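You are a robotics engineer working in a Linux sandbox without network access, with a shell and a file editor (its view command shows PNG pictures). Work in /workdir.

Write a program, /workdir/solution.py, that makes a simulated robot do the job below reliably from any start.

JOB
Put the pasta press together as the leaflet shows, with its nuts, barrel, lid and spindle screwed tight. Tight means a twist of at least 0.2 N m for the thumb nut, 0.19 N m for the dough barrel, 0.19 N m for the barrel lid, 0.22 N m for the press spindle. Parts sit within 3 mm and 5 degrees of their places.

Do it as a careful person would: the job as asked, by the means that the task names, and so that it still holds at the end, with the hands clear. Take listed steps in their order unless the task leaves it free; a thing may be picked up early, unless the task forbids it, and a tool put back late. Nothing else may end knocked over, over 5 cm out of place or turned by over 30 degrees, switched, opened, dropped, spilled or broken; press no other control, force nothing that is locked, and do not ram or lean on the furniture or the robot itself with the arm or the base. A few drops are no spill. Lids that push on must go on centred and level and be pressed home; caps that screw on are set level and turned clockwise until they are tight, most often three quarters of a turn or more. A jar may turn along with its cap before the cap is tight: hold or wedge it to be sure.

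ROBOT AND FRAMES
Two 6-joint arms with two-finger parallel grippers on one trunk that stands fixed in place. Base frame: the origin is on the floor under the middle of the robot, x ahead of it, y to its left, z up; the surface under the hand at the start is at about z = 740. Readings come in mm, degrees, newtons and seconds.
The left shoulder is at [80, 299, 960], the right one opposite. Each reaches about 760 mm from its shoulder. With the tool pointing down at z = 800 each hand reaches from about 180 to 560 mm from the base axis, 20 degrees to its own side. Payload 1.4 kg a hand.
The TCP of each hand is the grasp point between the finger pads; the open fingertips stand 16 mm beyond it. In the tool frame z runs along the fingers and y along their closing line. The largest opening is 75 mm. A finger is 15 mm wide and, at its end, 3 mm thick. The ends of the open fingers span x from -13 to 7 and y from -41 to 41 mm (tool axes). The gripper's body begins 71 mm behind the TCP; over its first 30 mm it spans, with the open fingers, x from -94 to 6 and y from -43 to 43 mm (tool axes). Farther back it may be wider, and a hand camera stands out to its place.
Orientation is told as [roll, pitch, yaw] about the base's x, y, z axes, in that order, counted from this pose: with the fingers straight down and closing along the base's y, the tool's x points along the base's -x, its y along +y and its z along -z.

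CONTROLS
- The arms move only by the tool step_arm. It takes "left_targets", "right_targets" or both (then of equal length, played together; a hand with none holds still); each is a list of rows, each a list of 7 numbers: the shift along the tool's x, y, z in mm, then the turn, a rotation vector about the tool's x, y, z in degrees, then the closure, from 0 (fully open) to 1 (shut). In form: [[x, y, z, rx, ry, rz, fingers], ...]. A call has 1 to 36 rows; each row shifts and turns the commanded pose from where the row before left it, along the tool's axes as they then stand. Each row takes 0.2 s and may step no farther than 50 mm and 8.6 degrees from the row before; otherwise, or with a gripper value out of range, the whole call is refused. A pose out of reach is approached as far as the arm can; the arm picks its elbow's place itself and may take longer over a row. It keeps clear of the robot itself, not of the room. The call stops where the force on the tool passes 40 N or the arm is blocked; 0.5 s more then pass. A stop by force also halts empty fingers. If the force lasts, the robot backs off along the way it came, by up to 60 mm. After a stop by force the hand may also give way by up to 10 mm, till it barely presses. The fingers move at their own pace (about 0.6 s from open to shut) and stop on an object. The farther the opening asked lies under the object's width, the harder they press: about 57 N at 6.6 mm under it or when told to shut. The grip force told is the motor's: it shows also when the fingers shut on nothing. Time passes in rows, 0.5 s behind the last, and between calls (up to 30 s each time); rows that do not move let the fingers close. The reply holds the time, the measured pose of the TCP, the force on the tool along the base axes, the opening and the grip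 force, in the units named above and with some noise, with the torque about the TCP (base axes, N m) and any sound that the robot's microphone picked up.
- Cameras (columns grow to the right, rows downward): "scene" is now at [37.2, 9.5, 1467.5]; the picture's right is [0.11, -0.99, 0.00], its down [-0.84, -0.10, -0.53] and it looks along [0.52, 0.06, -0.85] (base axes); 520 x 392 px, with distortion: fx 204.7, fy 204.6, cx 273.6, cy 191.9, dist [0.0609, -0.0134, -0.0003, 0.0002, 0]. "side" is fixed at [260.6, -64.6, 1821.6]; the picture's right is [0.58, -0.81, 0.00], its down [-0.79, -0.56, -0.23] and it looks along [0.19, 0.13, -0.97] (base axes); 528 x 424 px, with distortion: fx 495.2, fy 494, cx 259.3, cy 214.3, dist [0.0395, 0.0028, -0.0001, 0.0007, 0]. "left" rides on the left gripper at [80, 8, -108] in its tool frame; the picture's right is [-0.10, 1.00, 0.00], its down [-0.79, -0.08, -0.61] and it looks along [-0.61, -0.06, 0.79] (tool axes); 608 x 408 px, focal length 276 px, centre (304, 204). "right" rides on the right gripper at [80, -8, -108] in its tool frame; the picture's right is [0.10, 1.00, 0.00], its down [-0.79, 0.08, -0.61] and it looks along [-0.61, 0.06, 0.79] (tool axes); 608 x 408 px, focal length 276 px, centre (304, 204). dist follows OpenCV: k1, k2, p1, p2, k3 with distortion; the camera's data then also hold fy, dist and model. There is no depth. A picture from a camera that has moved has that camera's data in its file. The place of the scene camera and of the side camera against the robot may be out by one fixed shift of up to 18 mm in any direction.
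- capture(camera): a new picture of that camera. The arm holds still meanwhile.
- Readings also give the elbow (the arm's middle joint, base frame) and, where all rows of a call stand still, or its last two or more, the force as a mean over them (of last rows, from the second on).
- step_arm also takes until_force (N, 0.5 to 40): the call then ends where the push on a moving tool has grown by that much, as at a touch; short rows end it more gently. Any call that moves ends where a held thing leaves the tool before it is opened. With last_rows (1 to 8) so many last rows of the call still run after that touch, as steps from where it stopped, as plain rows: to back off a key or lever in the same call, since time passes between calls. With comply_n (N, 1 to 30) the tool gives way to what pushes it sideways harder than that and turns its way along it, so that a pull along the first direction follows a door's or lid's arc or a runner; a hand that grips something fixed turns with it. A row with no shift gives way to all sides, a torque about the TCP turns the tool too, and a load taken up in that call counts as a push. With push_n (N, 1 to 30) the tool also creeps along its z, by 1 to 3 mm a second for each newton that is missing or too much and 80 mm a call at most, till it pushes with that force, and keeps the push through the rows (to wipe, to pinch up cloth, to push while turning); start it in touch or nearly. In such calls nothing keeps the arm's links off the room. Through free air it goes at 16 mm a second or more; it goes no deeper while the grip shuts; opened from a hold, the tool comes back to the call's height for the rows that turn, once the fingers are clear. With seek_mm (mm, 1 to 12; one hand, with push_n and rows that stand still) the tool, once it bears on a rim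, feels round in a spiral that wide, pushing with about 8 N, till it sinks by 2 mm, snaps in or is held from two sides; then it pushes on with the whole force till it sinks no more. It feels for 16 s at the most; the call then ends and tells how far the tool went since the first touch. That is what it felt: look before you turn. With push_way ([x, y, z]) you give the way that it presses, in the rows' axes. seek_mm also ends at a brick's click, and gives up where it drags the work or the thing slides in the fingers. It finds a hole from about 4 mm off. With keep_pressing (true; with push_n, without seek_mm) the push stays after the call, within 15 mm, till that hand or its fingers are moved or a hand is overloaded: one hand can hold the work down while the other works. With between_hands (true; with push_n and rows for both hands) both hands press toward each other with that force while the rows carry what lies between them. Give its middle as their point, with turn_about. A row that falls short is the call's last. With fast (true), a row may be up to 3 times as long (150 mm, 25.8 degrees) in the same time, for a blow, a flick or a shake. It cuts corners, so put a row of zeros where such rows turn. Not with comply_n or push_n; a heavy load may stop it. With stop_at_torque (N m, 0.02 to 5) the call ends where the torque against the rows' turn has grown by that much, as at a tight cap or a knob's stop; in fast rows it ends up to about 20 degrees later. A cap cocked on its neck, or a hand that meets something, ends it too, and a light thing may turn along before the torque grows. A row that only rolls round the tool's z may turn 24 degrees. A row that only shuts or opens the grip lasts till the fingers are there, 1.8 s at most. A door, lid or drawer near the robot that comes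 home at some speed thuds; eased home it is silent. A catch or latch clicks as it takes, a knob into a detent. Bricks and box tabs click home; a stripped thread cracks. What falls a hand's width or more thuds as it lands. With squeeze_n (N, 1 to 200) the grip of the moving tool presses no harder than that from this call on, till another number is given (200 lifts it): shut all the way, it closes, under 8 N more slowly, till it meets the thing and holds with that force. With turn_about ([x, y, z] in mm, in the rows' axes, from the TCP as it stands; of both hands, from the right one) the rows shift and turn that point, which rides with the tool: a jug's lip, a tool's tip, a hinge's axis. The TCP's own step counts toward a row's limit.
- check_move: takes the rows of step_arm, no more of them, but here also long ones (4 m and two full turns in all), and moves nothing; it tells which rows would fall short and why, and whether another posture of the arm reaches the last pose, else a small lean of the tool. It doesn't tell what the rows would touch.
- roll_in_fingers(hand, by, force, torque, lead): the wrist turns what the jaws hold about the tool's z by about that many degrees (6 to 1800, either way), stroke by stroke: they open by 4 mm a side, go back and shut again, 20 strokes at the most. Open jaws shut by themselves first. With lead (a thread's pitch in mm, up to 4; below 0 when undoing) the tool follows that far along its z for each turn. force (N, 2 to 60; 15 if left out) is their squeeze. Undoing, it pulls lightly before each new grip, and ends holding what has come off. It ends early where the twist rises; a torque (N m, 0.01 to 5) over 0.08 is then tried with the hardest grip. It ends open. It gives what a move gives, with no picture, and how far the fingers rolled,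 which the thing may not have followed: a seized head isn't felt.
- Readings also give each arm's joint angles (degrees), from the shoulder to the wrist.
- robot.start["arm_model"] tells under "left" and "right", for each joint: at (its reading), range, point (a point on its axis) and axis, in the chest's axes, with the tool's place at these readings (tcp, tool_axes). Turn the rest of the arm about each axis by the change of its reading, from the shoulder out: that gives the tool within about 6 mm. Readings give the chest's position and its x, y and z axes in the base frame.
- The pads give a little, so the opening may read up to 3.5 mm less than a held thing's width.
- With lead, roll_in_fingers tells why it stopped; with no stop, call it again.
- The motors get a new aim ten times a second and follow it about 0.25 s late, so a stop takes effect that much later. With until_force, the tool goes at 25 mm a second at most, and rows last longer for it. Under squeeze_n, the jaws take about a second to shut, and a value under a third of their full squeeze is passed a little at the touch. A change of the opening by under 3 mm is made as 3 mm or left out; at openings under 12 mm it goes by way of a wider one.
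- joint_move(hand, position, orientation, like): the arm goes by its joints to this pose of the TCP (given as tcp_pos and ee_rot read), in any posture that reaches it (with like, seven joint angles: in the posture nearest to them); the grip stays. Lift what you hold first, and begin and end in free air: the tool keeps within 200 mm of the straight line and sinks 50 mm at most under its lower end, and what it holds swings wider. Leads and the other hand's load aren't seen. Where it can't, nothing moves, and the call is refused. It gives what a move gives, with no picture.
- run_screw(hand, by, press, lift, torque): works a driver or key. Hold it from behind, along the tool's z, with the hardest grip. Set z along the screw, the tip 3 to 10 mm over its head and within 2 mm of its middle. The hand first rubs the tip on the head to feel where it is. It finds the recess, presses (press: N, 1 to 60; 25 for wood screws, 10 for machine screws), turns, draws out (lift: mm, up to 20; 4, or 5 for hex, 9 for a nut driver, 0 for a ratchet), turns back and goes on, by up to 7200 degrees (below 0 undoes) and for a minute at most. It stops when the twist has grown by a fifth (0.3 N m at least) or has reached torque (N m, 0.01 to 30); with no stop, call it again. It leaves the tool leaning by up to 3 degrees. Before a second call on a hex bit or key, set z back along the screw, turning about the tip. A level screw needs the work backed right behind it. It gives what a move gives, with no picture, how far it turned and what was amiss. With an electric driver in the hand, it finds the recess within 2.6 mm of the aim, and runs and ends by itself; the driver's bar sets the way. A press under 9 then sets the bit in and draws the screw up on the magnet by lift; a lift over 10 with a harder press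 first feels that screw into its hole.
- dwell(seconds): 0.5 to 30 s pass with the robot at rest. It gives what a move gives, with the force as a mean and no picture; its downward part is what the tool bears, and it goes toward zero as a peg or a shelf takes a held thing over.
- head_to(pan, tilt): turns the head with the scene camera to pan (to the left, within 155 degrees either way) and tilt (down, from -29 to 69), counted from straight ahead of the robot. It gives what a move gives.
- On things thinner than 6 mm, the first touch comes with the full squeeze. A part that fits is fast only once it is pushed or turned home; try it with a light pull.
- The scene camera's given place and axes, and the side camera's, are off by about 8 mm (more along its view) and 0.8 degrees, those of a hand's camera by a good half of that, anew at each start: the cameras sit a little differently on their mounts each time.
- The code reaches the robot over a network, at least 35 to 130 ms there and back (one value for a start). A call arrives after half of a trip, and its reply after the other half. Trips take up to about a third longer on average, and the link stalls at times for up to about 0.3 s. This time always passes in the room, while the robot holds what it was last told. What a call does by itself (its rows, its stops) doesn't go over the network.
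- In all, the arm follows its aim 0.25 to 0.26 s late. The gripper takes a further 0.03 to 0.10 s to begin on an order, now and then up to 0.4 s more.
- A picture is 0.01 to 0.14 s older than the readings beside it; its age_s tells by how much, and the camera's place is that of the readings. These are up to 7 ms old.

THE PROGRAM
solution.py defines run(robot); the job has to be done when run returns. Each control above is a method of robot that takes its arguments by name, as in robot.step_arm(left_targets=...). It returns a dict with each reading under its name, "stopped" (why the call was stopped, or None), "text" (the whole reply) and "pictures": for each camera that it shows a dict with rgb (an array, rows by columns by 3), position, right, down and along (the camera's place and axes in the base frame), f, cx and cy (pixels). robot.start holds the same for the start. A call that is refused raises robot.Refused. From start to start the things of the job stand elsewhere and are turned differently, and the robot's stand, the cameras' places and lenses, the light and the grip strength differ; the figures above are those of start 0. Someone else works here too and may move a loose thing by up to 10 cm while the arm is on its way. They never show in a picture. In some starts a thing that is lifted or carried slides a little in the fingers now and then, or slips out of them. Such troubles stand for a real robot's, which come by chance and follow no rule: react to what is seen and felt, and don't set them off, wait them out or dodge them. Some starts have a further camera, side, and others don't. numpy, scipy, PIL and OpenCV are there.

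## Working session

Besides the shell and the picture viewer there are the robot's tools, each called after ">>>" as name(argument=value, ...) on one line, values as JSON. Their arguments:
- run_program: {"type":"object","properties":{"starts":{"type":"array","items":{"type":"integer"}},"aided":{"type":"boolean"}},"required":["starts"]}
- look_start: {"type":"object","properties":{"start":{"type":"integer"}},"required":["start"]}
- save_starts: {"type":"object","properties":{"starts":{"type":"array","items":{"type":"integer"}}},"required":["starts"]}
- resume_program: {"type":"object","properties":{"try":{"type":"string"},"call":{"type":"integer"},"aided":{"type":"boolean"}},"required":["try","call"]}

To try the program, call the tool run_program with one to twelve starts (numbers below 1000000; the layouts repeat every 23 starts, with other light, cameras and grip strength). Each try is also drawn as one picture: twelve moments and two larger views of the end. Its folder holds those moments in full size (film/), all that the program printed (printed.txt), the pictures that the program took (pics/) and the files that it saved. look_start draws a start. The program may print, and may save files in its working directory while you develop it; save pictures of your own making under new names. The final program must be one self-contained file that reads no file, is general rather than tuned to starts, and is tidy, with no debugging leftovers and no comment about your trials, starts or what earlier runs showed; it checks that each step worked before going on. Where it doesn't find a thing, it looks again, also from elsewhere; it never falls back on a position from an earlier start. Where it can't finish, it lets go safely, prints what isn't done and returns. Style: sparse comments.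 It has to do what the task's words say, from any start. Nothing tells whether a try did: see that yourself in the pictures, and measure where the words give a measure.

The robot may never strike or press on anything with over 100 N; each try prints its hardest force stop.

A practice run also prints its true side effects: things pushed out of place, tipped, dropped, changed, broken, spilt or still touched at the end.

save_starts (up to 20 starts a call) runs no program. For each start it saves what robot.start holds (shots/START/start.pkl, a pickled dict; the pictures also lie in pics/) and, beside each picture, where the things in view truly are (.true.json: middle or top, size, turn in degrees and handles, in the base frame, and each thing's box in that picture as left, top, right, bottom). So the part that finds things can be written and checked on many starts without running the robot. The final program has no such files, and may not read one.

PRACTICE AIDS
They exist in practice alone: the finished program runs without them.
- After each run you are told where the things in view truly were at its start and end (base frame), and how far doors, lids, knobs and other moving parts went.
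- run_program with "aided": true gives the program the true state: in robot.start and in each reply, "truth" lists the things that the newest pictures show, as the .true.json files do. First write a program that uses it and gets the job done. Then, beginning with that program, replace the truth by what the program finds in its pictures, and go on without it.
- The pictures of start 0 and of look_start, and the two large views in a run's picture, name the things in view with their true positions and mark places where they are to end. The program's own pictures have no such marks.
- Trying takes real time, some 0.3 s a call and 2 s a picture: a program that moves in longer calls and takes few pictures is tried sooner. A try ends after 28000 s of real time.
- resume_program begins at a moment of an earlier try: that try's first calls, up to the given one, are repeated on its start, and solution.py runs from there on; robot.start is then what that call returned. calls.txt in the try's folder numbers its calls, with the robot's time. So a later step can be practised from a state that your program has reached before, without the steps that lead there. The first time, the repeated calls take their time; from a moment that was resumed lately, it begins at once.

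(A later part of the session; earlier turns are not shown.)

```bash
cd /workdir; cat > /tmp/lay.py <<'E'
import json,glob,pickle,numpy as np
for s in range(40):
    th={}
    for f in glob.glob(f'shots/{s}/pics/*.true.json'):
        for t in json.load(open(f))['things']:
            th[(t['name'],tuple(t['centre']))]=t
    st=pickle.load(open(f'shots/{s}/start.pkl','rb'))
    print('==',s,'L',st['left_tcp_pos'],'R',st['right_tcp_pos'],'chest',st['chest position'],st['head pan, tilt'],list(st['pictures']), [ (c,p['rgb'].shape[:2],p['f']) for c,p in st['pictures'].items()])
    if s<26:
        print('   '+'; '.join(f"{k[0].split()[-1]} {int(k[1][0])},{int(k[1][1])},{int(t['foot_top_z'][0])}"+(f" yaw{t['yaw']}" if k[0] in('pasta press base','three-armed plate') else '')+(f" tilt{t['tilt']}" if t['tilt'] else '') for k,t in sorted(th.items())))
E
python3 /tmp/lay.py
```

```text
== 0 L [313.6, 293.6, 988.1] R [300.5, -394.6, 985.7] chest [-0.1, 0.1, 959.8] [6.5, 58.2] ['scene', 'right', 'left', 'side'] [('scene', (392, 520), 204.7), ('right', (408, 608), 275.5), ('left', (408, 608), 275.5), ('side', (424, 528), 495.2)]
   lid 516,426,740; barrel 324,207,740; piston 640,167,740; die 377,368,740; dish 489,215,740; base 519,35,740 yaw95.0; spindle 410,-117,740; cone 565,-495,740; holder 525,-315,740; plate 621,-182,740 yaw-90.0; nut 273,-3,740; nut 321,-63,740; nut 414,-239,740; leg 403,-51,740; leg 477,-94,740; leg 661,99,740
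== 1 L [297.4, 400.1, 986.7] R [318.0, -301.8, 988.4] chest [0.3, 0.0, 960.1] [-26.2, 56.9] ['scene', 'right', 'left', 'side'] [('scene', (392, 520), 244.6), ('right', (408, 608), 275.5), ('left', (408, 608), 275.5), ('side', (424, 528), 490.9)]
   lid 644,109,740; barrel 610,-57,740; piston 410,151,740; die 504,79,740; dish 258,-55,740; base 428,-169,740 yaw2.0; spindle 631,-543,740; holder 525,-465,740; plate 618,-318,740 yaw-108.0; nut 324,-301,740; nut 432,-360,740; nut 452,-411,740; leg 419,-489,740; leg 484,-345,740; leg 628,-467,740
== 2 L [263.4, 60.8, 991.5] R [217.3, -509.9, 986.6] chest [-0.0, 0.1, 960.0] [-11.3, 60.5] ['scene', 'right', 'left', 'side'] [('scene', (392, 520), 248.1), ('right', (408, 608), 275.5), ('left', (408, 608), 275.5), ('side', (424, 528), 553.3)]
   lid 323,151,740; barrel 645,119,740; piston 419,159,740; die 386,243,740; dish 308,30,740; base 528,-167,740 yaw11.0; spindle 613,-572,740; cone 565,-645,740; holder 525,-465,740; plate 294,-202,740 yaw95.0; nut 484,-408,740; nut 618,-321,740; nut 681,-299,740; leg 350,-333,740; leg 471,-338,740; leg 548,-369,740
== 3 L [268.8, 56.5, 991.0] R [239.7, -494.2, 986.7] chest [0.0, -0.0, 960.0] [-5.2, 48.5] ['scene', 'right', 'left', 'side'] [('scene', (392, 520), 197.4), ('right', (408, 608), 275.5), ('left', (408, 608), 275.5), ('side', (424, 528), 506.5)]
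   lid 598,85,740; barrel 445,38,740; piston 534,-14,740; die 511,127,740; dish 377,-145,740; base 638,-174,740 yaw175.0; spindle 341,-405,740; holder 575,-515,740; plate 693,-384,740 yaw-97.0; nut 477,-203,740; nut 502,-479,740; nut 529,-351,740; leg 486,-146,740; leg 512,-291,740; leg 524,-600,740
== 4 L [279.0, 432.5, 986.3] R [275.9, -187.9, 1026.8] chest [0.1, 0.2, 960.1] [0.8, 64.3] ['scene', 'right', 'left', 'side'] [('scene', (392, 520), 233.6), ('right', (408, 608), 275.5), ('left', (408, 608), 275.5), ('side', (424, 528), 422.6)]
   lid 592,250,740; barrel 676,-6,740; piston 409,219,740; die 271,56,740; dish 485,428,740; base 503,20,740 yaw-101.0; spindle 457,-156,740; holder 525,-315,740; plate 630,-168,740 yaw-86.0; nut 242,-180,740; nut 515,-404,740; nut 528,-156,740; leg 310,-7,740; leg 367,28,740; leg 610,-356,740
== 5 L [309.9, 131.9, 988.3] R [262.2, -457.5, 984.0] chest [-0.1, 0.0, 960.1] [-7.1, 57.3] ['scene', 'right', 'left', 'side'] [('scene', (392, 520), 224.5), ('right', (408, 608), 275.5), ('left', (408, 608), 275.5), ('side', (424, 528), 419.8)]
   lid 661,302,740; barrel 528,226,740; piston 658,56,740; die 408,126,740; dish 522,347,740; base 520,-18,740 yaw-89.0; spindle 388,-368,740; cone 565,-545,740; holder 525,-365,740; plate 646,-216,740 yaw-86.0; nut 380,-206,740; nut 421,-464,740; nut 439,-169,740; leg 345,-135,740; leg 495,-211,740; leg 537,-143,740
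== 6 L [273.1, 443.4, 985.6] R [303.5, -150.9, 994.3] chest [-0.1, 0.1, 960.0] [-11.8, 50.2] ['scene', 'right', 'left', 'side'] [('scene', (392, 520), 216.7), ('right', (408, 608), 275.5), ('left', (408, 608), 275.5), ('side', (424, 528), 567.8)]
   lid 663,216,740; barrel 604,15,740; piston 669,122,740; die 499,226,740; dish 445,87,740; base 578,-135,740 yaw-4.0; spindle 484,-359,740; plate 644,-339,740 yaw-95.0; nut 316,-170,740; nut 396,-132,740; nut 403,-321,740; leg 437,-472,740; leg 449,-58,740; leg 541,-326,740
== 7 L [288.9, 163.6, 988.3] R [283.9, -426.5, 984.7] chest [-0.2, -0.0, 960.1] [0.4, 60.6] ['scene', 'right', 'left', 'side'] [('scene', (392, 520), 255.0), ('right', (408, 608), 275.5), ('left', (408, 608), 275.5), ('side', (424, 528), 511.7)]
   lid 566,353,740; barrel 633,249,740; piston 444,203,740; sieve 500,-585,740; die 350,269,740; dish 353,65,740; base 520,70,740 yaw-90.0; spindle 271,-105,740; cone 565,-445,740; plate 552,-142,740 yaw-87.0; nut 292,-280,740; nut 380,-108,740; nut 678,-276,740; leg 470,-342,740; leg 647,-34,740; leg 698,-205,740
== 8 L [304.2, 138.9, 987.7] R [266.0, -457.5, 985.5] chest [-0.1, 0.1, 960.0] [1.2, 52.9] ['scene', 'right', 'left', 'side'] [('scene', (392, 520), 239.7), ('right', (408, 608), 275.5), ('left', (408, 608), 275.5), ('side', (424, 528), 482.2)]
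   lid 569,321,740; barrel 697,91,740; piston 411,196,740; sieve 550,-635,740; die 709,197,740; dish 563,195,740; base 524,17,740 yaw-97.0; spindle 793,-281,740; holder 575,-315,740; plate 669,-167,740 yaw-91.0; nut 387,-322,740; nut 492,-284,740; nut 534,-115,740; leg 305,-102,740; leg 353,-47,740; leg 532,-178,740
== 9 L [247.5, 114.8, 1026.0] R [280.3, -435.3, 985.9] chest [-0.1, -0.0, 959.9] [0.8, 60.0] ['scene', 'right', 'left', 'side'] [('scene', (392, 520), 226.9), ('right', (408, 608), 275.5), ('left', (408, 608), 275.5), ('side', (424, 528), 567.8)]
   lid 441,332,740; barrel 707,366,740; piston 579,219,740; die 272,91,740; dish 455,199,740; base 559,28,740 yaw-86.0; spindle 462,-273,740; cone 565,-495,740; holder 525,-315,740; plate 652,-152,740 yaw-90.0; nut 411,45,740; nut 444,-384,740; nut 490,-95,740; leg 340,50,740; leg 489,-173,740; leg 628,-260,740
== 10 L [247.2, 482.6, 985.7] R [273.7, -441.5, 985.5] chest [-0.0, 0.1, 960.0] [-7.6, 62.4] ['scene', 'right', 'left', 'side'] [('scene', (392, 520), 193.8), ('right', (408, 608), 275.5), ('left', (408, 608), 275.5), ('side', (424, 528), 539.3)]
   lid 673,295,740; barrel 529,409,740; piston 473,268,740; sieve 550,-635,740; die 523,190,740; dish 311,190,740; base 597,64,740 yaw95.0; spindle 721,-325,740; holder 575,-315,740; plate 647,-162,740 yaw-104.0; nut 468,-69,740; nut 524,-176,740; nut 546,-391,740; leg 447,-228,740; leg 462,89,740; leg 715,76,740
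== 11 L [292.4, 159.2, 989.0] R [260.7, -460.0, 1007.6] chest [0.0, -0.0, 960.1] [-4.6, 56.0] ['scene', 'right', 'left', 'side'] [('scene', (392, 520), 268.7), ('right', (408, 608), 275.5), ('left', (408, 608), 275.5), ('side', (424, 528), 505.9)]
   lid 611,339,740; barrel 666,184,740; piston 362,19,740; die 468,65,740; dish 418,202,740; base 618,3,740 yaw-177.0; spindle 449,-384,740; cone 565,-545,740; holder 525,-365,740; plate 530,-203,740 yaw-90.0; nut 299,-66,740; nut 380,-54,740; nut 489,-57,740; leg 387,-312,740; leg 420,-115,740; leg 734,-332,740
== 12 L [269.1, 454.6, 990.0] R [253.4, -469.3, 1007.5] chest [-0.2, -0.1, 960.0] [-7.5, 60.0] ['scene', 'right', 'left', 'side'] [('scene', (392, 520), 247.3), ('right', (408, 608), 275.5), ('left', (408, 608), 275.5), ('side', (424, 528), 418.6)]
   lid 674,223,740; barrel 407,208,740; piston 581,52,740; die 476,363,740; dish 540,246,740; base 407,25,740 yaw178.0; spindle 415,-373,740; cone 565,-545,740; holder 525,-365,740; plate 568,-215,740 yaw-159.0; nut 441,-289,740; nut 449,-223,740; nut 608,-354,740; leg 442,-464,740; leg 637,-78,740; leg 661,90,740
== 13 L [319.4, 237.2, 988.0] R [286.1, -417.9, 985.7] chest [0.1, 0.0, 960.0] [9.0, 59.9] ['scene', 'right', 'left', 'side'] [('scene', (392, 520), 251.7), ('right', (408, 608), 275.5), ('left', (408, 608), 275.5), ('side', (424, 528), 493.7)]
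   lid 644,355,740; barrel 267,145,740; piston 360,292,740; sieve 500,-585,740; die 393,433,740; dish 555,233,740; base 508,67,740 yaw-89.0; spindle 409,-197,740; cone 565,-445,740; plate 551,-122,740 yaw-78.0; nut 333,21,740; nut 430,-103,740; nut 643,-284,740; leg 344,-103,740; leg 453,208,740; leg 458,-371,740
== 14 L [296.8, 260.9, 988.6] R [307.6, -371.8, 983.6] chest [-0.0, -0.1, 960.1] [11.7, 58.9] ['scene', 'right', 'left', 'side'] [('scene', (392, 520), 258.6), ('right', (408, 608), 275.5), ('left', (408, 608), 275.5), ('side', (424, 528), 399.3)]
   lid 471,426,740; barrel 664,46,740; piston 239,199,740; die 381,415,740; dish 347,97,740; base 520,70,740 yaw-90.0; spindle 418,-81,740; cone 565,-445,740; holder 525,-265,740; plate 634,-143,740 yaw-90.0; nut 262,-95,740; nut 322,-2,740; nut 515,-53,740; leg 427,-259,740; leg 516,-171,740; leg 611,231,740
== 15 L [313.6, 115.7, 988.9] R [301.6, -139.1, 988.5] chest [-0.0, -0.1, 959.9] [1.2, 57.6] ['scene', 'right', 'left', 'side'] [('scene', (392, 520), 263.1), ('right', (408, 608), 275.5), ('left', (408, 608), 275.5), ('side', (424, 528), 434.4)]
   lid 712,176,740; barrel 612,83,740; piston 428,-35,740; die 418,98,740; dish 461,258,740; base 570,-80,740 yaw-90.0; spindle 507,-286,740; plate 680,-257,740 yaw-99.0; nut 326,-49,740; nut 401,-107,740; nut 540,72,740; leg 438,-338,740; leg 482,-216,740; leg 705,40,740
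== 16 L [262.9, 64.6, 991.4] R [223.5, -502.2, 984.7] chest [-0.0, -0.0, 960.1] [-15.5, 57.5] ['scene', 'right', 'left', 'side'] [('scene', (392, 520), 247.5), ('right', (408, 608), 275.5), ('left', (408, 608), 275.5), ('side', (424, 528), 381.5)]
   lid 632,28,740; barrel 616,146,740; piston 662,-64,740; die 469,217,740; dish 416,48,740; base 520,-130,740 yaw-90.0; spindle 450,-311,740; cone 565,-645,740; holder 525,-465,740; plate 647,-307,740 yaw-97.0; nut 361,-307,740; nut 374,-238,740; nut 435,-558,740; leg 369,-93,740; leg 438,-405,740; leg 649,-433,740
== 17 L [305.3, 124.1, 988.4] R [251.6, -471.8, 1012.6] chest [-0.1, -0.2, 960.0] [-5.1, 59.5] ['scene', 'right', 'left', 'side'] [('scene', (392, 520), 266.3), ('right', (408, 608), 275.5), ('left', (408, 608), 275.5), ('side', (424, 528), 460.7)]
   lid 497,297,740; barrel 657,186,740; piston 368,26,740; sieve 500,-685,740; die 467,165,740; dish 318,274,740; base 521,-38,740 yaw-88.0; spindle 628,-339,740; cone 565,-545,740; plate 619,-214,740 yaw-87.0; nut 341,-208,740; nut 441,98,740; nut 684,-401,740; leg 318,-119,740; leg 469,-345,740; leg 475,-208,740
== 18 L [311.0, 117.3, 990.3] R [308.5, -139.3, 995.0] chest [0.2, -0.0, 959.9] [-4.2, 59.4] ['scene', 'right', 'left', 'side'] [('scene', (392, 520), 269.9), ('right', (408, 608), 275.5), ('left', (408, 608), 275.5), ('side', (424, 528), 472.2)]
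   lid 634,280,740; barrel 511,302,740; piston 665,72,740; die 327,266,740; dish 390,150,740; base 483,-43,740 yaw-92.0; spindle 429,-341,740; holder 525,-365,740; plate 636,-227,740 yaw-92.0; nut 438,-238,740; nut 458,-428,740; nut 534,97,740; leg 331,-103,740; leg 517,-189,740; leg 634,-117,740
== 19 L [286.9, 419.7, 983.5] R [319.6, -232.0, 1009.7] chest [0.2, 0.0, 960.2] [-9.8, 61.5] ['scene', 'right', 'left', 'side'] [('scene', (392, 520), 229.8), ('right', (408, 608), 275.5), ('left', (408, 608), 275.5), ('side', (424, 528), 567.8)]
   lid 433,327,740; barrel 487,212,740; piston 310,16,740; die 349,-94,740; dish 593,144,740; base 507,-34,740 yaw84.0; spindle 335,-369,740; holder 525,-415,740; plate 570,-281,740 yaw-110.0; nut 335,-443,740; nut 352,-187,740; nut 449,-356,740; leg 389,-347,740; leg 552,-515,740; leg 649,42,740
== 20 L [293.9, 156.4, 1023.7] R [262.1, -458.7, 984.4] chest [-0.1, -0.0, 960.0] [-15.1, 51.8] ['scene', 'right', 'left', 'side'] [('scene', (392, 520), 242.2), ('right', (408, 608), 275.5), ('left', (408, 608), 275.5), ('side', (424, 528), 395.8)]
   lid 598,286,740; barrel 330,-98,740; piston 646,65,740; die 395,186,740; dish 501,119,740; base 503,-63,740 yaw-91.0; spindle 480,-201,740; cone 565,-595,740; holder 525,-415,740; plate 625,-267,740 yaw162.0; nut 322,-261,740; nut 393,-364,740; nut 591,-388,740; leg 392,62,740; leg 453,-530,740; leg 626,-119,740
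== 21 L [304.6, 135.2, 989.8] R [252.9, -469.6, 986.7] chest [-0.1, -0.0, 960.0] [-4.5, 56.9] ['scene', 'right', 'left', 'side'] [('scene', (392, 520), 197.8), ('right', (408, 608), 275.5), ('left', (408, 608), 275.5), ('side', (424, 528), 493.3)]
   lid 688,242,740; barrel 405,214,740; piston 471,-29,740; die 481,124,740; dish 363,-96,740; base 678,-1,740 yaw91.0; spindle 515,-174,740; cone 615,-545,740; holder 575,-365,740; plate 645,-237,740 yaw172.0; nut 524,-225,740; nut 614,127,740; nut 709,-418,740; leg 493,-410,740; leg 502,-291,740; leg 541,94,740
== 22 L [314.5, 102.9, 991.0] R [310.3, -136.4, 993.2] chest [-0.0, 0.2, 959.9] [-14.2, 60.3] ['scene', 'right', 'left', 'side'] [('scene', (392, 520), 271.0), ('right', (408, 608), 275.5), ('left', (408, 608), 275.5), ('side', (424, 528), 516.8)]
   lid 433,80,740; barrel 605,74,740; piston 651,231,740; die 466,201,740; dish 316,-33,740; base 539,-76,740 yaw-92.0; spindle 444,-363,740; holder 525,-415,740; plate 637,-274,740 yaw-87.0; nut 292,-424,740; nut 373,-198,740; nut 679,27,740; leg 425,-287,740; leg 441,-238,740; leg 668,-134,740
== 23 L [320.2, 239.6, 1022.9] R [299.2, -393.7, 986.2] chest [-0.1, -0.0, 960.1] [11.8, 59.9] ['scene', 'right', 'left', 'side'] [('scene', (392, 520), 243.9), ('right', (408, 608), 275.5), ('left', (408, 608), 275.5), ('side', (424, 528), 450.6)]
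   lid 516,426,740; barrel 324,207,740; piston 640,167,740; die 377,368,740; dish 489,215,740; base 519,35,740 yaw95.0; spindle 410,-117,740; cone 565,-495,740; holder 525,-315,740; plate 621,-182,740 yaw-90.0; nut 273,-3,740; nut 321,-63,740; nut 414,-239,740; leg 403,-51,740; leg 477,-94,740; leg 661,99,740
== 24 L [297.5, 399.9, 986.9] R [209.6, -516.3, 1008.2] chest [-0.0, -0.0, 960.0] [-9.8, 65.5] ['scene', 'right', 'left', 'side'] [('scene', (392, 520), 212.0), ('right', (408, 608), 275.5), ('left', (408, 608), 275.5), ('side', (424, 528), 441.5)]
   lid 644,109,740; barrel 610,-57,740; piston 410,151,740; die 504,79,740; dish 258,-55,740; base 428,-169,740 yaw2.0; spindle 631,-543,740; holder 525,-465,740; plate 618,-318,740 yaw-108.0; nut 324,-301,740; nut 432,-360,740; nut 452,-411,740; leg 419,-489,740; leg 484,-345,740; leg 628,-467,740
== 25 L [272.1, 18.8, 991.2] R [217.8, -510.6, 986.3] chest [-0.0, 0.0, 959.9] [-11.5, 60.4] ['scene', 'right', 'left', 'side'] [('scene', (392, 520), 208.6), ('right', (408, 608), 275.5), ('left', (408, 608), 275.5), ('side', (424, 528), 567.8)]
   lid 323,151,740; barrel 645,119,740; piston 419,159,740; die 386,243,740; dish 308,30,740; base 528,-167,740 yaw11.0; spindle 613,-572,740; cone 565,-645,740; holder 525,-465,740; plate 294,-202,740 yaw95.0; nut 484,-408,740; nut 618,-321,740; nut 681,-299,740; leg 350,-333,740; leg 471,-338,740; leg 548,-369,740
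== 26 L [260.2, 75.7, 992.1] R [231.5, -482.1, 1030.1] chest [0.2, 0.0, 960.1] [-23.3, 57.3] ['scene', 'right', 'left', 'side'] [('scene', (392, 520), 199.4), ('right', (408, 608), 275.5), ('left', (408, 608), 275.5), ('side', (424, 528), 488.9)]
== 27 L [279.7, 433.1, 985.7] R [291.8, -160.1, 988.1] chest [-0.1, -0.2, 960.1] [6.9, 62.1] ['scene', 'right', 'left', 'side'] [('scene', (392, 520), 266.3), ('right', (408, 608), 275.5), ('left', (408, 608), 275.5), ('side', (424, 528), 406.7)]
== 28 L [314.3, 111.2, 989.7] R [262.9, -457.5, 984.1] chest [-0.0, -0.0, 959.9] [-6.9, 57.8] ['scene', 'right', 'left', 'side'] [('scene', (392, 520), 233.2), ('right', (408, 608), 275.5), ('left', (408, 608), 275.5), ('side', (424, 528), 400.8)]
== 29 L [273.7, 442.7, 986.7] R [301.7, -137.6, 989.3] chest [0.0, -0.2, 960.0] [-21.7, 57.7] ['scene', 'right', 'left', 'side'] [('scene', (392, 520), 234.6), ('right', (408, 608), 275.5), ('left', (408, 608), 275.5), ('side', (424, 528), 430.5)]
== 30 L [335.6, 212.8, 988.5] R [283.5, -431.4, 984.2] chest [0.0, 0.1, 960.1] [1.4, 58.3] ['scene', 'right', 'left', 'side'] [('scene', (392, 520), 268.8), ('right', (408, 608), 275.5), ('left', (408, 608), 275.5), ('side', (424, 528), 428.2)]
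== 31 L [256.6, 464.9, 986.7] R [305.5, -144.9, 993.6] chest [0.1, -0.1, 960.0] [3.0, 53.4] ['scene', 'right', 'left', 'side'] [('scene', (392, 520), 207.9), ('right', (408, 608), 275.5), ('left', (408, 608), 275.5), ('side', (424, 528), 558.3)]
== 32 L [300.7, 147.8, 1016.6] R [281.0, -434.4, 985.8] chest [0.1, 0.1, 959.8] [-4.4, 60.7] ['scene', 'right', 'left', 'side'] [('scene', (392, 520), 193.2), ('right', (408, 608), 275.5), ('left', (408, 608), 275.5), ('side', (424, 528), 454.6)]
== 33 L [244.8, 479.4, 986.1] R [273.6, -438.5, 986.2] chest [0.1, -0.0, 960.0] [8.1, 53.9] ['scene', 'right', 'left', 'side'] [('scene', (392, 520), 262.8), ('right', (408, 608), 275.5), ('left', (408, 608), 275.5), ('side', (424, 528), 508.5)]
== 34 L [309.6, 120.2, 990.9] R [313.0, -116.6, 989.0] chest [-0.0, 0.1, 960.1] [-0.8, 58.4] ['scene', 'right', 'left', 'side'] [('scene', (392, 520), 217.4), ('right', (408, 608), 275.5), ('left', (408, 608), 275.5), ('side', (424, 528), 567.8)]
== 35 L [267.6, 454.3, 987.1] R [255.4, -471.6, 986.4] chest [0.1, 0.1, 960.0] [-2.6, 64.9] ['scene', 'right', 'left', 'side'] [('scene', (392, 520), 263.2), ('right', (408, 608), 275.5), ('left', (408, 608), 275.5), ('side', (424, 528), 404.7)]
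== 36 L [315.6, 235.5, 988.2] R [285.9, -417.6, 985.8] chest [-0.1, -0.1, 960.0] [0.8, 61.6] ['scene', 'right', 'left', 'side'] [('scene', (392, 520), 218.1), ('right', (408, 608), 275.5), ('left', (408, 608), 275.5), ('side', (424, 528), 567.8)]
== 37 L [276.8, 286.0, 1024.6] R [308.4, -368.6, 984.5] chest [-0.2, -0.1, 960.0] [5.7, 61.3] ['scene', 'right', 'left', 'side'] [('scene', (392, 520), 229.4), ('right', (408, 608), 275.5), ('left', (408, 608), 275.5), ('side', (424, 528), 376.1)]
== 38 L [270.7, 446.8, 985.4] R [307.3, -125.3, 988.4] chest [-0.2, -0.2, 960.3] [4.2, 49.6] ['scene', 'right', 'left', 'side'] [('scene', (392, 520), 240.2), ('right', (408, 608), 275.5), ('left', (408, 608), 275.5), ('side', (424, 528), 501.8)]
== 39 L [268.6, 65.4, 989.3] R [304.3, -253.0, 986.9] chest [-0.0, -0.2, 959.9] [-17.2, 58.4] ['scene', 'right', 'left', 'side'] [('scene', (392, 520), 261.1), ('right', (408, 608), 275.5), ('left', (408, 608), 275.5), ('side', (424, 528), 484.5)]
```

>>> look_start(start=1)

```text
time: 0.0
left_tcp_pos: [297.4, 400.1, 986.7]
left_ee_rot: [0.3, 1.8, 0.7]
left_force: [0.6, 0.3, 0.1]
left_moment: [0.01, -0.03, -0.01]
left_finger_gap: 75.1
left_gripper_force: 0.2
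left_joint angles: [-19.2, 7.2, 0.0, 95.7, 78.6, 90.9, -18.5]
left_elbow: [110.1, 317.1, 1222.0]
right_tcp_pos: [318.0, -301.8, 988.4]
right_ee_rot: [-0.1, -0.6, 1.4]
right_force: [0.5, 0.3, -0.6]
right_moment: [-0.03, -0.01, 0.0]
right_finger_gap: 75.1
right_gripper_force: 0.1
right_joint angles: [0.0, 6.0, 0.0, 96.3, 77.1, 90.1, -1.4]
right_elbow: [108.0, -300.1, 1223.1]
chest position: [0.3, 0.0, 960.1]
chest axes: [[1.0, -0.0004, 0.0], [0.0004, 1.0, 0.0], [0.0, 0.0, 1.0]]
head pan, tilt: [-26.2, 56.9]
pictures: runs/003_start1/pics/000_scene.png, runs/003_start1/pics/000_right.png, runs/003_start1/pics/000_left.png, runs/003_start1/pics/000_side.png
```

View /workdir/runs/003_start1/pics/000_scene.png

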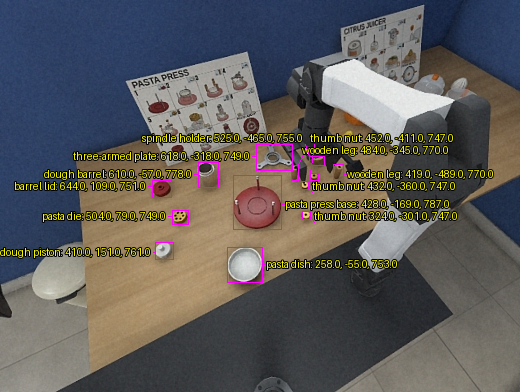

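View /workdir/runs/003_start1/pics/000_right.png

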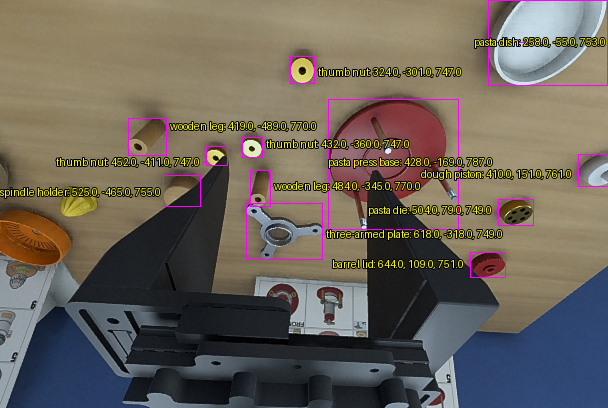

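```bash
cd /workdir; cat shots/1/pics/000_right.true.json; python3 -c "
from PIL import Image
W=Image.new('RGB',(528*3,424*3))
for i in range(9):
    W.paste(Image.open(f'/workdir/shots/{i+1}/pics/000_side.png'),((i%3)*528,(i//3)*424))
W.save('/tmp/b.png')
"
```

```text
{"time_s": 0.0, "things": [{"name": "pasta press base", "centre": [428.0, -169.0, 787.0], "size": [164.0, 164.0, 95.0], "yaw": 2.0, "tilt": 0, "foot_top_z": [740.0, 835.0], "box": [328, 99, 458, 229]}, {"name": "pasta dish", "centre": [258.0, -55.0, 753.0], "size": [100.0, 100.0, 26.0], "yaw": -100.0, "tilt": 0, "foot_top_z": [740.0, 766.0], "box": [488, 0, 607, 85]}, {"name": "three-armed plate", "centre": [618.0, -318.0, 749.0], "size": [139.0, 125.0, 18.0], "yaw": -108.0, "tilt": 0, "foot_top_z": [740.0, 758.0], "box": [246, 203, 322, 259]}, {"name": "wooden leg", "centre": [484.0, -345.0, 770.0], "size": [22.0, 21.0, 60.0], "yaw": 168.0, "tilt": 0, "foot_top_z": [740.0, 800.0], "box": [250, 170, 270, 206]}, {"name": "wooden leg", "centre": [419.0, -489.0, 770.0], "size": [22.0, 21.0, 60.0], "yaw": -131.0, "tilt": 0, "foot_top_z": [740.0, 800.0], "box": [128, 118, 166, 155]}, {"name": "wooden leg", "centre": [628.0, -467.0, 770.0], "size": [22.0, 21.0, 60.0], "yaw": 142.0, "tilt": 0, "foot_top_z": [740.0, 800.0]}, {"name": "pasta die", "centre": [504.0, 79.0, 749.0], "size": [44.0, 44.0, 18.0], "yaw": 63.0, "tilt": 0, "foot_top_z": [740.0, 758.0], "box": [498, 199, 533, 225]}, {"name": "dough piston", "centre": [410.0, 151.0, 761.0], "size": [44.0, 44.0, 42.0], "yaw": -11.0, "tilt": 0, "foot_top_z": [740.0, 782.0], "box": [578, 154, 608, 186]}, {"name": "dough barrel", "centre": [610.0, -57.0, 778.0], "size": [58.0, 58.0, 77.0], "yaw": -4.0, "tilt": 0, "foot_top_z": [740.0, 817.0]}, {"name": "barrel lid",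 "centre": [644.0, 109.0, 751.0], "size": [58.0, 58.0, 22.0], "yaw": -143.0, "tilt": 0, "foot_top_z": [740.0, 762.0], "box": [470, 252, 505, 277]}, {"name": "press spindle", "centre": [631.0, -543.0, 767.0], "size": [66.0, 27.0, 55.0], "yaw": 50.0, "tilt": 0, "foot_top_z": [740.0, 795.0]}, {"name": "thumb nut", "centre": [324.0, -301.0, 747.0], "size": [27.0, 26.0, 14.0], "yaw": 99.0, "tilt": 0, "foot_top_z": [740.0, 754.0], "box": [290, 56, 314, 83]}, {"name": "thumb nut", "centre": [432.0, -360.0, 747.0], "size": [27.0, 26.0, 14.0], "yaw": 115.0, "tilt": 0, "foot_top_z": [740.0, 754.0], "box": [242, 137, 262, 157]}, {"name": "thumb nut", "centre": [452.0, -411.0, 747.0], "size": [27.0, 26.0, 14.0], "yaw": 102.0, "tilt": 0, "foot_top_z": [740.0, 754.0], "box": [206, 146, 227, 165]}, {"name": "spindle holder", "centre": [525.0, -465.0, 755.0], "size": [56.0, 56.0, 30.0], "yaw": -90.0, "tilt": 0, "foot_top_z": [740.0, 770.0], "box": [163, 175, 200, 206]}]}
```

View /tmp/b.png

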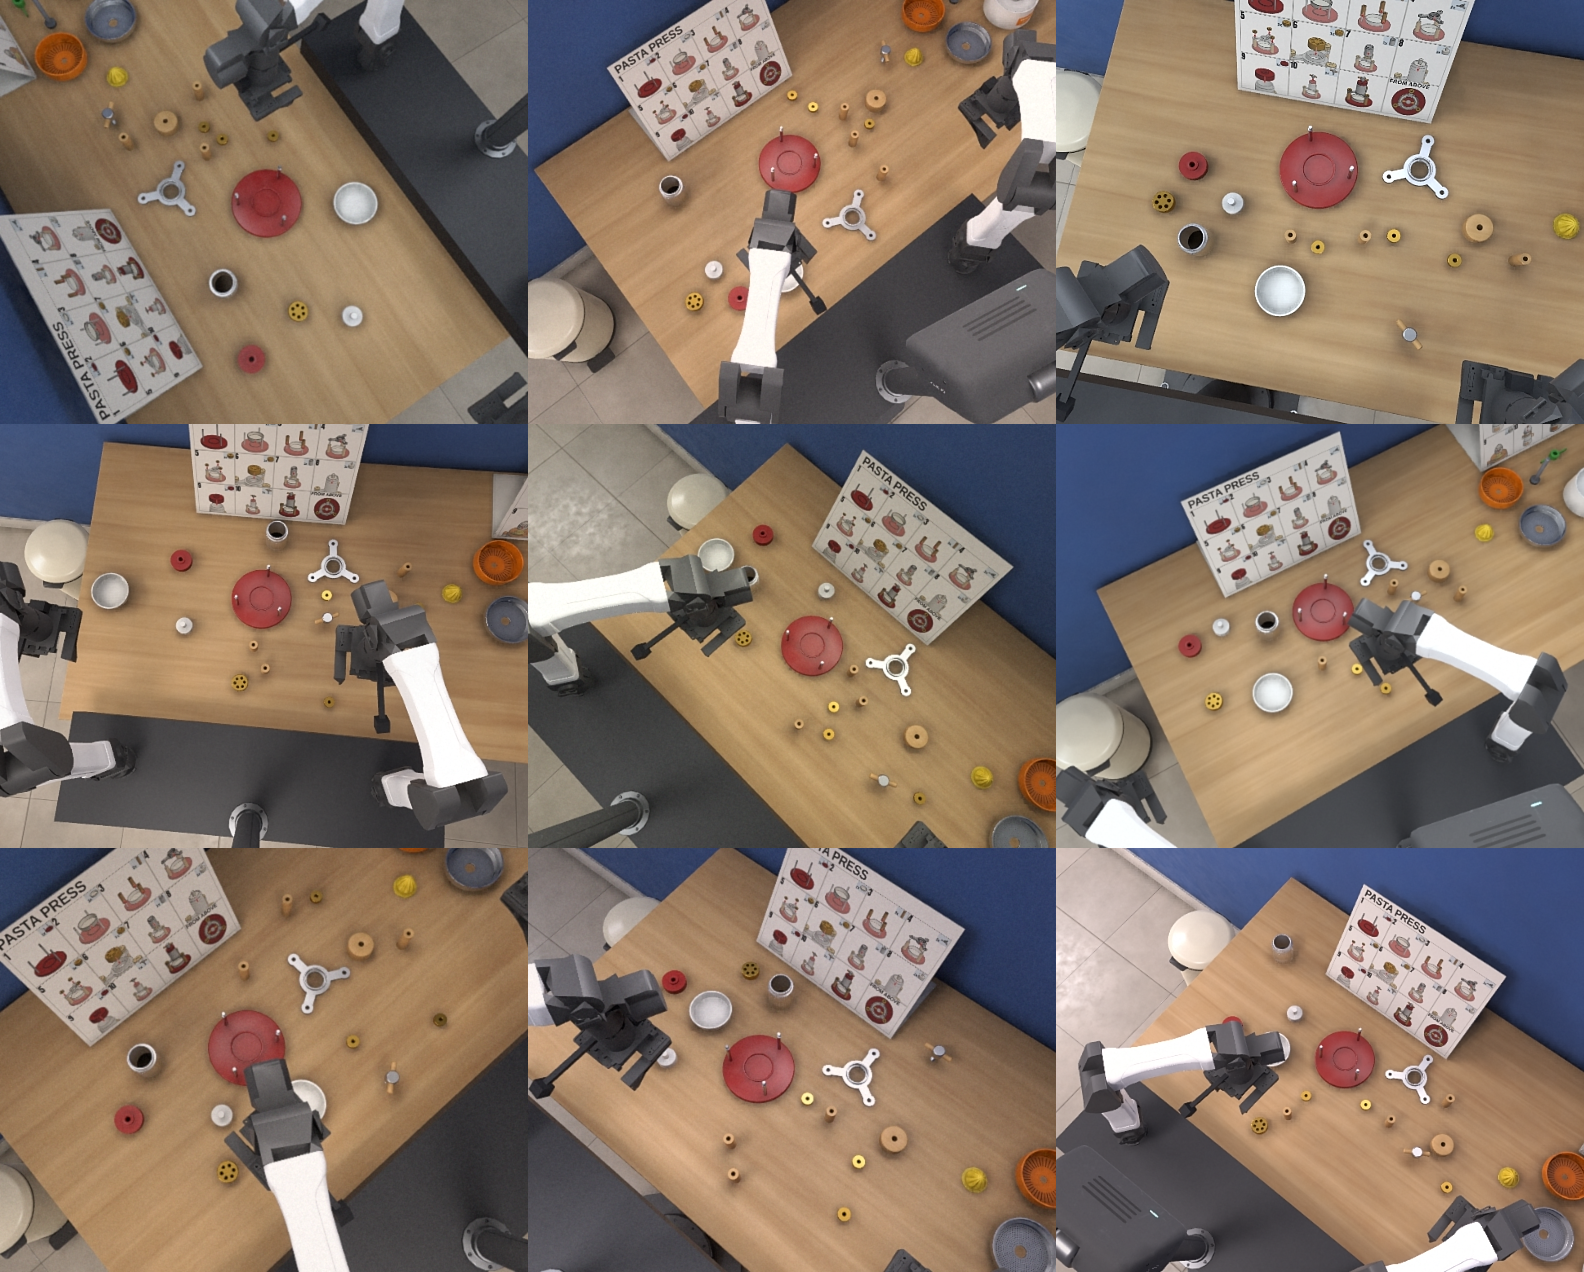

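```bash
mkdir -p /workdir/dev; cd /workdir; cat > solution.py <<'E'
import numpy as np, pickle, os, time, sys
from scipy.spatial.transform import Rotation as Rot
R0=np.diag([-1.,1,-1])
def rot_of(rpy): return Rot.from_euler('xyz',rpy,degrees=True).as_matrix()@R0
def run(robot):
    print(os.getcwd(), os.listdir('.'), os.path.exists('/workdir/dev'), sys.version, os.cpu_count())
    print([a for a in dir(robot) if not a.startswith('_')])
    log=[]
    st={'r':robot.start}
    def rec(tag,r):
        st['r']=r; log.append((tag,{k:v for k,v in r.items()})); return r
    def pose(h): return np.array(st['r'][h+'_tcp_pos']),rot_of(st['r'][h+'_ee_rot'])
    cmd={h:pose(h) for h in('left','right')}
    def go(h,p,rpy,g=0):
        p0,Ra=cmd[h]; Rb=rot_of(rpy); p=np.array(p,float)
        rv=Rot.from_matrix(Ra.T@Rb).as_rotvec(degrees=True)
        n=int(max(1,np.ceil(np.linalg.norm(p-p0)/35),np.ceil(np.linalg.norm(rv)/7)))
        rows=[];R=Ra
        for i in range(n):
            rows.append([*(R.T@(p-p0)/n),*(rv/n),g]); R=R@Rot.from_rotvec(rv/n,degrees=True).as_matrix()
        t=time.time()
        r=rec('go',robot.step_arm(**{h+'_targets':[[float(x) for x in q] for q in rows]}))
        cmd[h]=(p,Rb)
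        print(h,p,rpy,'->',r[h+'_tcp_pos'],r[h+'_ee_rot'],r[h+'_force'],r[h+'_joint angles'],r['stopped'],list(r['pictures']),round(time.time()-t,2))
        return r
    def cap(c):
        t=time.time(); r=rec('cap',robot.capture(camera=c)); print('cap',list(r['pictures']),round(time.time()-t,2)); return r
    r=go('left',[400,250,950],[0,0,0]); print(r['text'])
    r=cap('left'); print(r['text']); print(r.keys())
    go('left',[600,120,960],[0,-30,0]); cap('left')
    go('left',[640,60,920],[0,-30,0]); cap('left')
    go('left',[640,120,960],[0,-20,0]); cap('left')
    go('left',[480,60,900],[0,0,0]); cap('left')
    go('left',[500,215,830],[0,0,0]); cap('left')
    go('left',[520,426,820],[0,0,0]); cap('left')
    go('left',[385,368,800],[0,0,0]); cap('left')
    go('left',[385,368,880],[0,0,0]);
    go('left',[340,207,860],[0,0,0]); cap('left')
    go('left',[640,167,860],[0,0,0]);
    go('left',[645,150,830],[0,0,0]); cap('left')
    go('left',[400,350,950],[0,0,0])
    go('right',[620,-182,820],[0,0,0]); cap('right')
    go('right',[620,-182,860],[0,0,0]);
    go('right',[420,-117,860],[0,0,0]);
    go('right',[420,-117,830],[0,0,0]); cap('right')
    go('right',[420,-239,830],[0,0,0]);
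    go('right',[420,-239,780],[0,0,0]); cap('right')
    go('right',[420,-239,900],[0,0,0]);
    go('right',[525,35,900],[0,0,0]); cap('right')
    go('right',[525,35,865],[0,0,0]); cap('right')
    pickle.dump(log,open('log.pkl','wb'))
E
```

```text
(no output)
```

>>> run_program(starts=[0], aided=true)

```text
start 0: the program ran to its end; ended at 34 s after 37 calls; force stops 0; side effects: none; picture: runs/004_start0/film.png
truly, at the start (base frame, mm): pasta press base middle [519.0, 35.0, 787.0], turned 95.0 degrees; pasta dish middle [489.0, 215.0, 753.0], turned -42.0 degrees; three-armed plate middle [621.0, -182.0, 749.0], turned -90.0 degrees; wooden leg middle [403.0, -51.0, 770.0], turned -82.0 degrees; wooden leg middle [661.0, 99.0, 770.0], turned 109.0 degrees; wooden leg middle [477.0, -94.0, 770.0], turned -2.0 degrees; pasta die middle [377.0, 368.0, 749.0], turned 38.0 degrees; dough piston middle [640.0, 167.0, 761.0], turned -167.0 degrees; dough barrel middle [324.0, 207.0, 778.0], turned -172.0 degrees; barrel lid middle [516.0, 426.0, 751.0], turned -76.0 degrees; press spindle middle [410.0, -117.0, 767.0], turned -87.0 degrees; thumb nut middle [321.0, -63.0, 747.0], turned 126.0 degrees; thumb nut middle [273.0, -3.0, 747.0], turned -128.0 degrees; thumb nut middle [414.0, -239.0, 747.0], turned -38.0 degrees; spindle holder middle [525.0, -315.0, 755.0], turned -90.0 degrees; small reamer cone middle [565.0, -495.0, 760.0], turned -90.0 degrees
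truly, at the end (base frame, mm): pasta press base middle [519.0, 35.0, 787.0], turned 95.0 degrees; pasta dish middle [489.0, 215.0, 753.0], turned -42.0 degrees; three-armed plate middle [621.0, -182.0, 749.0], turned -90.0 degrees; wooden leg middle [403.0, -51.0, 770.0], turned -82.0 degrees; wooden leg middle [661.0, 99.0, 770.0], turned 109.0 degrees; wooden leg middle [477.0, -94.0, 770.0], turned -2.0 degrees; pasta die middle [340.0, 365.0, 749.0], turned 1.0 degrees; dough piston middle [640.0, 167.0, 761.0], turned -167.0 degrees; dough barrel middle [350.0, 138.0, 778.0], turned 157.0 degrees; barrel lid middle [516.0, 426.0, 751.0], turned -76.0 degrees; press spindle middle [410.0, -117.0, 767.0], turned -87.0 degrees; thumb nut middle [321.0, -63.0, 747.0], turned 126.0 degrees; thumb nut middle [273.0, -3.0, 747.0], turned -128.0 degrees; thumb nut middle [414.0, -239.0, 747.0], turned -38.0 degrees; spindle holder middle [525.0, -315.0, 755.0], turned -90.0 degrees; pasta press leaflet middle [821.0, 52.0, 873.0], turned -91.0 degrees
[1.6, -10.2, 1.2] [-10.5, -2.7, 0.3] [-16.2, 48.3, 0.0, 74.9, 46.7, 88.9, -14.7] None [] 1.91
cap ['left'] 1.49
left [385. 368. 800.] [0, 0, 0] -> [348.5, 375.9, 757.0] [-0.3, -5.3, -0.3] [4.5, 4.2, -1.6] [-13.6, 30.0, 0.0, 122.1, 22.8, 88.5, -13.8] None [] 1.88
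cap ['left'] 0.84
left [385. 368. 880.] [0, 0, 0] -> [346.8, 376.4, 828.4] [0.5, -8.4, -0.1] [-1.1, -0.6, -4.3] [-13.8, 16.5, 0.0, 121.1, 34.2, 88.5, -13.7] None [] 1.49
left [340. 207. 860.] [0, 0, 0] -> [306.9, 218.7, 820.5] [0.4, -7.9, -1.9] [1.7, 5.2, 7.8] [17.3, 11.1, 0.0, 130.4, 30.9, 92.5, 15.3] None [] 1.98
cap ['left'] 0.98
left [640. 167. 860.] [0, 0, 0] -> [561.7, 173.8, 857.9] [0.0, -10.8, 0.4] [-7.4, 1.0, 0.2] [13.8, 71.4, 0.0, 19.0, 79.1, 92.6, 13.9] None [] 3.1
left [645. 150. 830.] [0, 0, 0] -> [568.1, 171.7, 860.9] [-0.4, -12.4, 0.4] [-0.5, 0.0, 1.9] [13.8, 73.1, 0.0, 15.0, 79.8, 92.6, 13.9] None [] 1.48
cap ['left'] 0.8
left [400. 350. 950.] [0, 0, 0] -> [310.4, 378.4, 920.9] [1.3, -9.5, 1.5] [6.1, 1.1, 1.3] [-15.7, -0.1, 0.0, 117.4, 53.3, 89.0, -14.0] None [] 2.35
right [ 620. -182.  820.] [0, 0, 0] -> [528.4, -245.9, 871.3] [0.3, -1.1, 0.6] [-0.7, -0.7, 0.4] [6.0, 67.1, 0.0, 25.2, 86.5, 89.8, 5.4] None [] 2.11
cap ['right'] 1.32
right [ 620. -182.  860.] [0, 0, 0] -> [518.7, -246.8, 863.6] [0.0, 2.1, 0.5] [10.9, 0.3, 0.7] [6.0, 69.5, 0.0, 22.9, 89.7, 89.8, 5.5] None [] 0.86
right [ 420. -117.  860.] [0, 0, 0] -> [320.1, -181.4, 868.6] [-0.2, 1.9, 1.0] [4.5, 1.4, -0.7] [21.2, 18.6, 0.0, 109.2, 54.0, 89.5, 20.2] None [] 1.99
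right [ 420. -117.  830.] [0, 0, 0] -> [315.1, -181.5, 850.3] [0.0, 1.3, 0.2] [-2.3, -1.9, 1.8] [21.4, 18.8, 0.0, 113.4, 49.0, 89.5, 21.2] None [] 0.86
cap ['right'] 0.93
right [ 420. -239.  830.] [0, 0, 0] -> [318.9, -296.1, 840.5] [0.1, 1.8, -2.0] [7.7, 0.7, -1.8] [0.4, 16.8, 0.0, 118.9, 46.1, 89.9, 2.4] None [] 1.55
right [ 420. -239.  780.] [0, 0, 0] -> [317.0, -297.8, 800.0] [0.1, 1.1, -0.7] [-0.3, 0.9, 3.4] [0.3, 21.4, 0.0, 123.6, 36.1, 89.9, 0.9] None [] 1.11
cap ['right'] 1.43
right [ 420. -239.  900.] [0, 0, 0] -> [325.4, -301.9, 904.5] [0.1, -0.4, -0.7] [-0.8, 1.4, -2.9] [-0.5, 10.2, 0.0, 110.9, 58.6, 89.9, 0.1] None [] 1.48
right [525.  35. 900.] [0, 0, 0] -> [432.4, -29.7, 917.8] [1.9, -1.8, 1.0] [-5.9, -5.4, -1.2] [32.8, 56.2, 0.0, 35.5, 85.8, 89.3, 31.9] None [] 2.37
cap ['right'] 0.85
right [525.  35. 865.] [0, 0, 0] -> [421.4, -36.0, 888.4] [0.1, 1.1, 0.5] [0.1, 0.1, 1.8] [32.9, 54.8, 0.0, 45.4, 80.6, 89.3, 32.4] None [] 0.86
cap ['right'] 0.8
```

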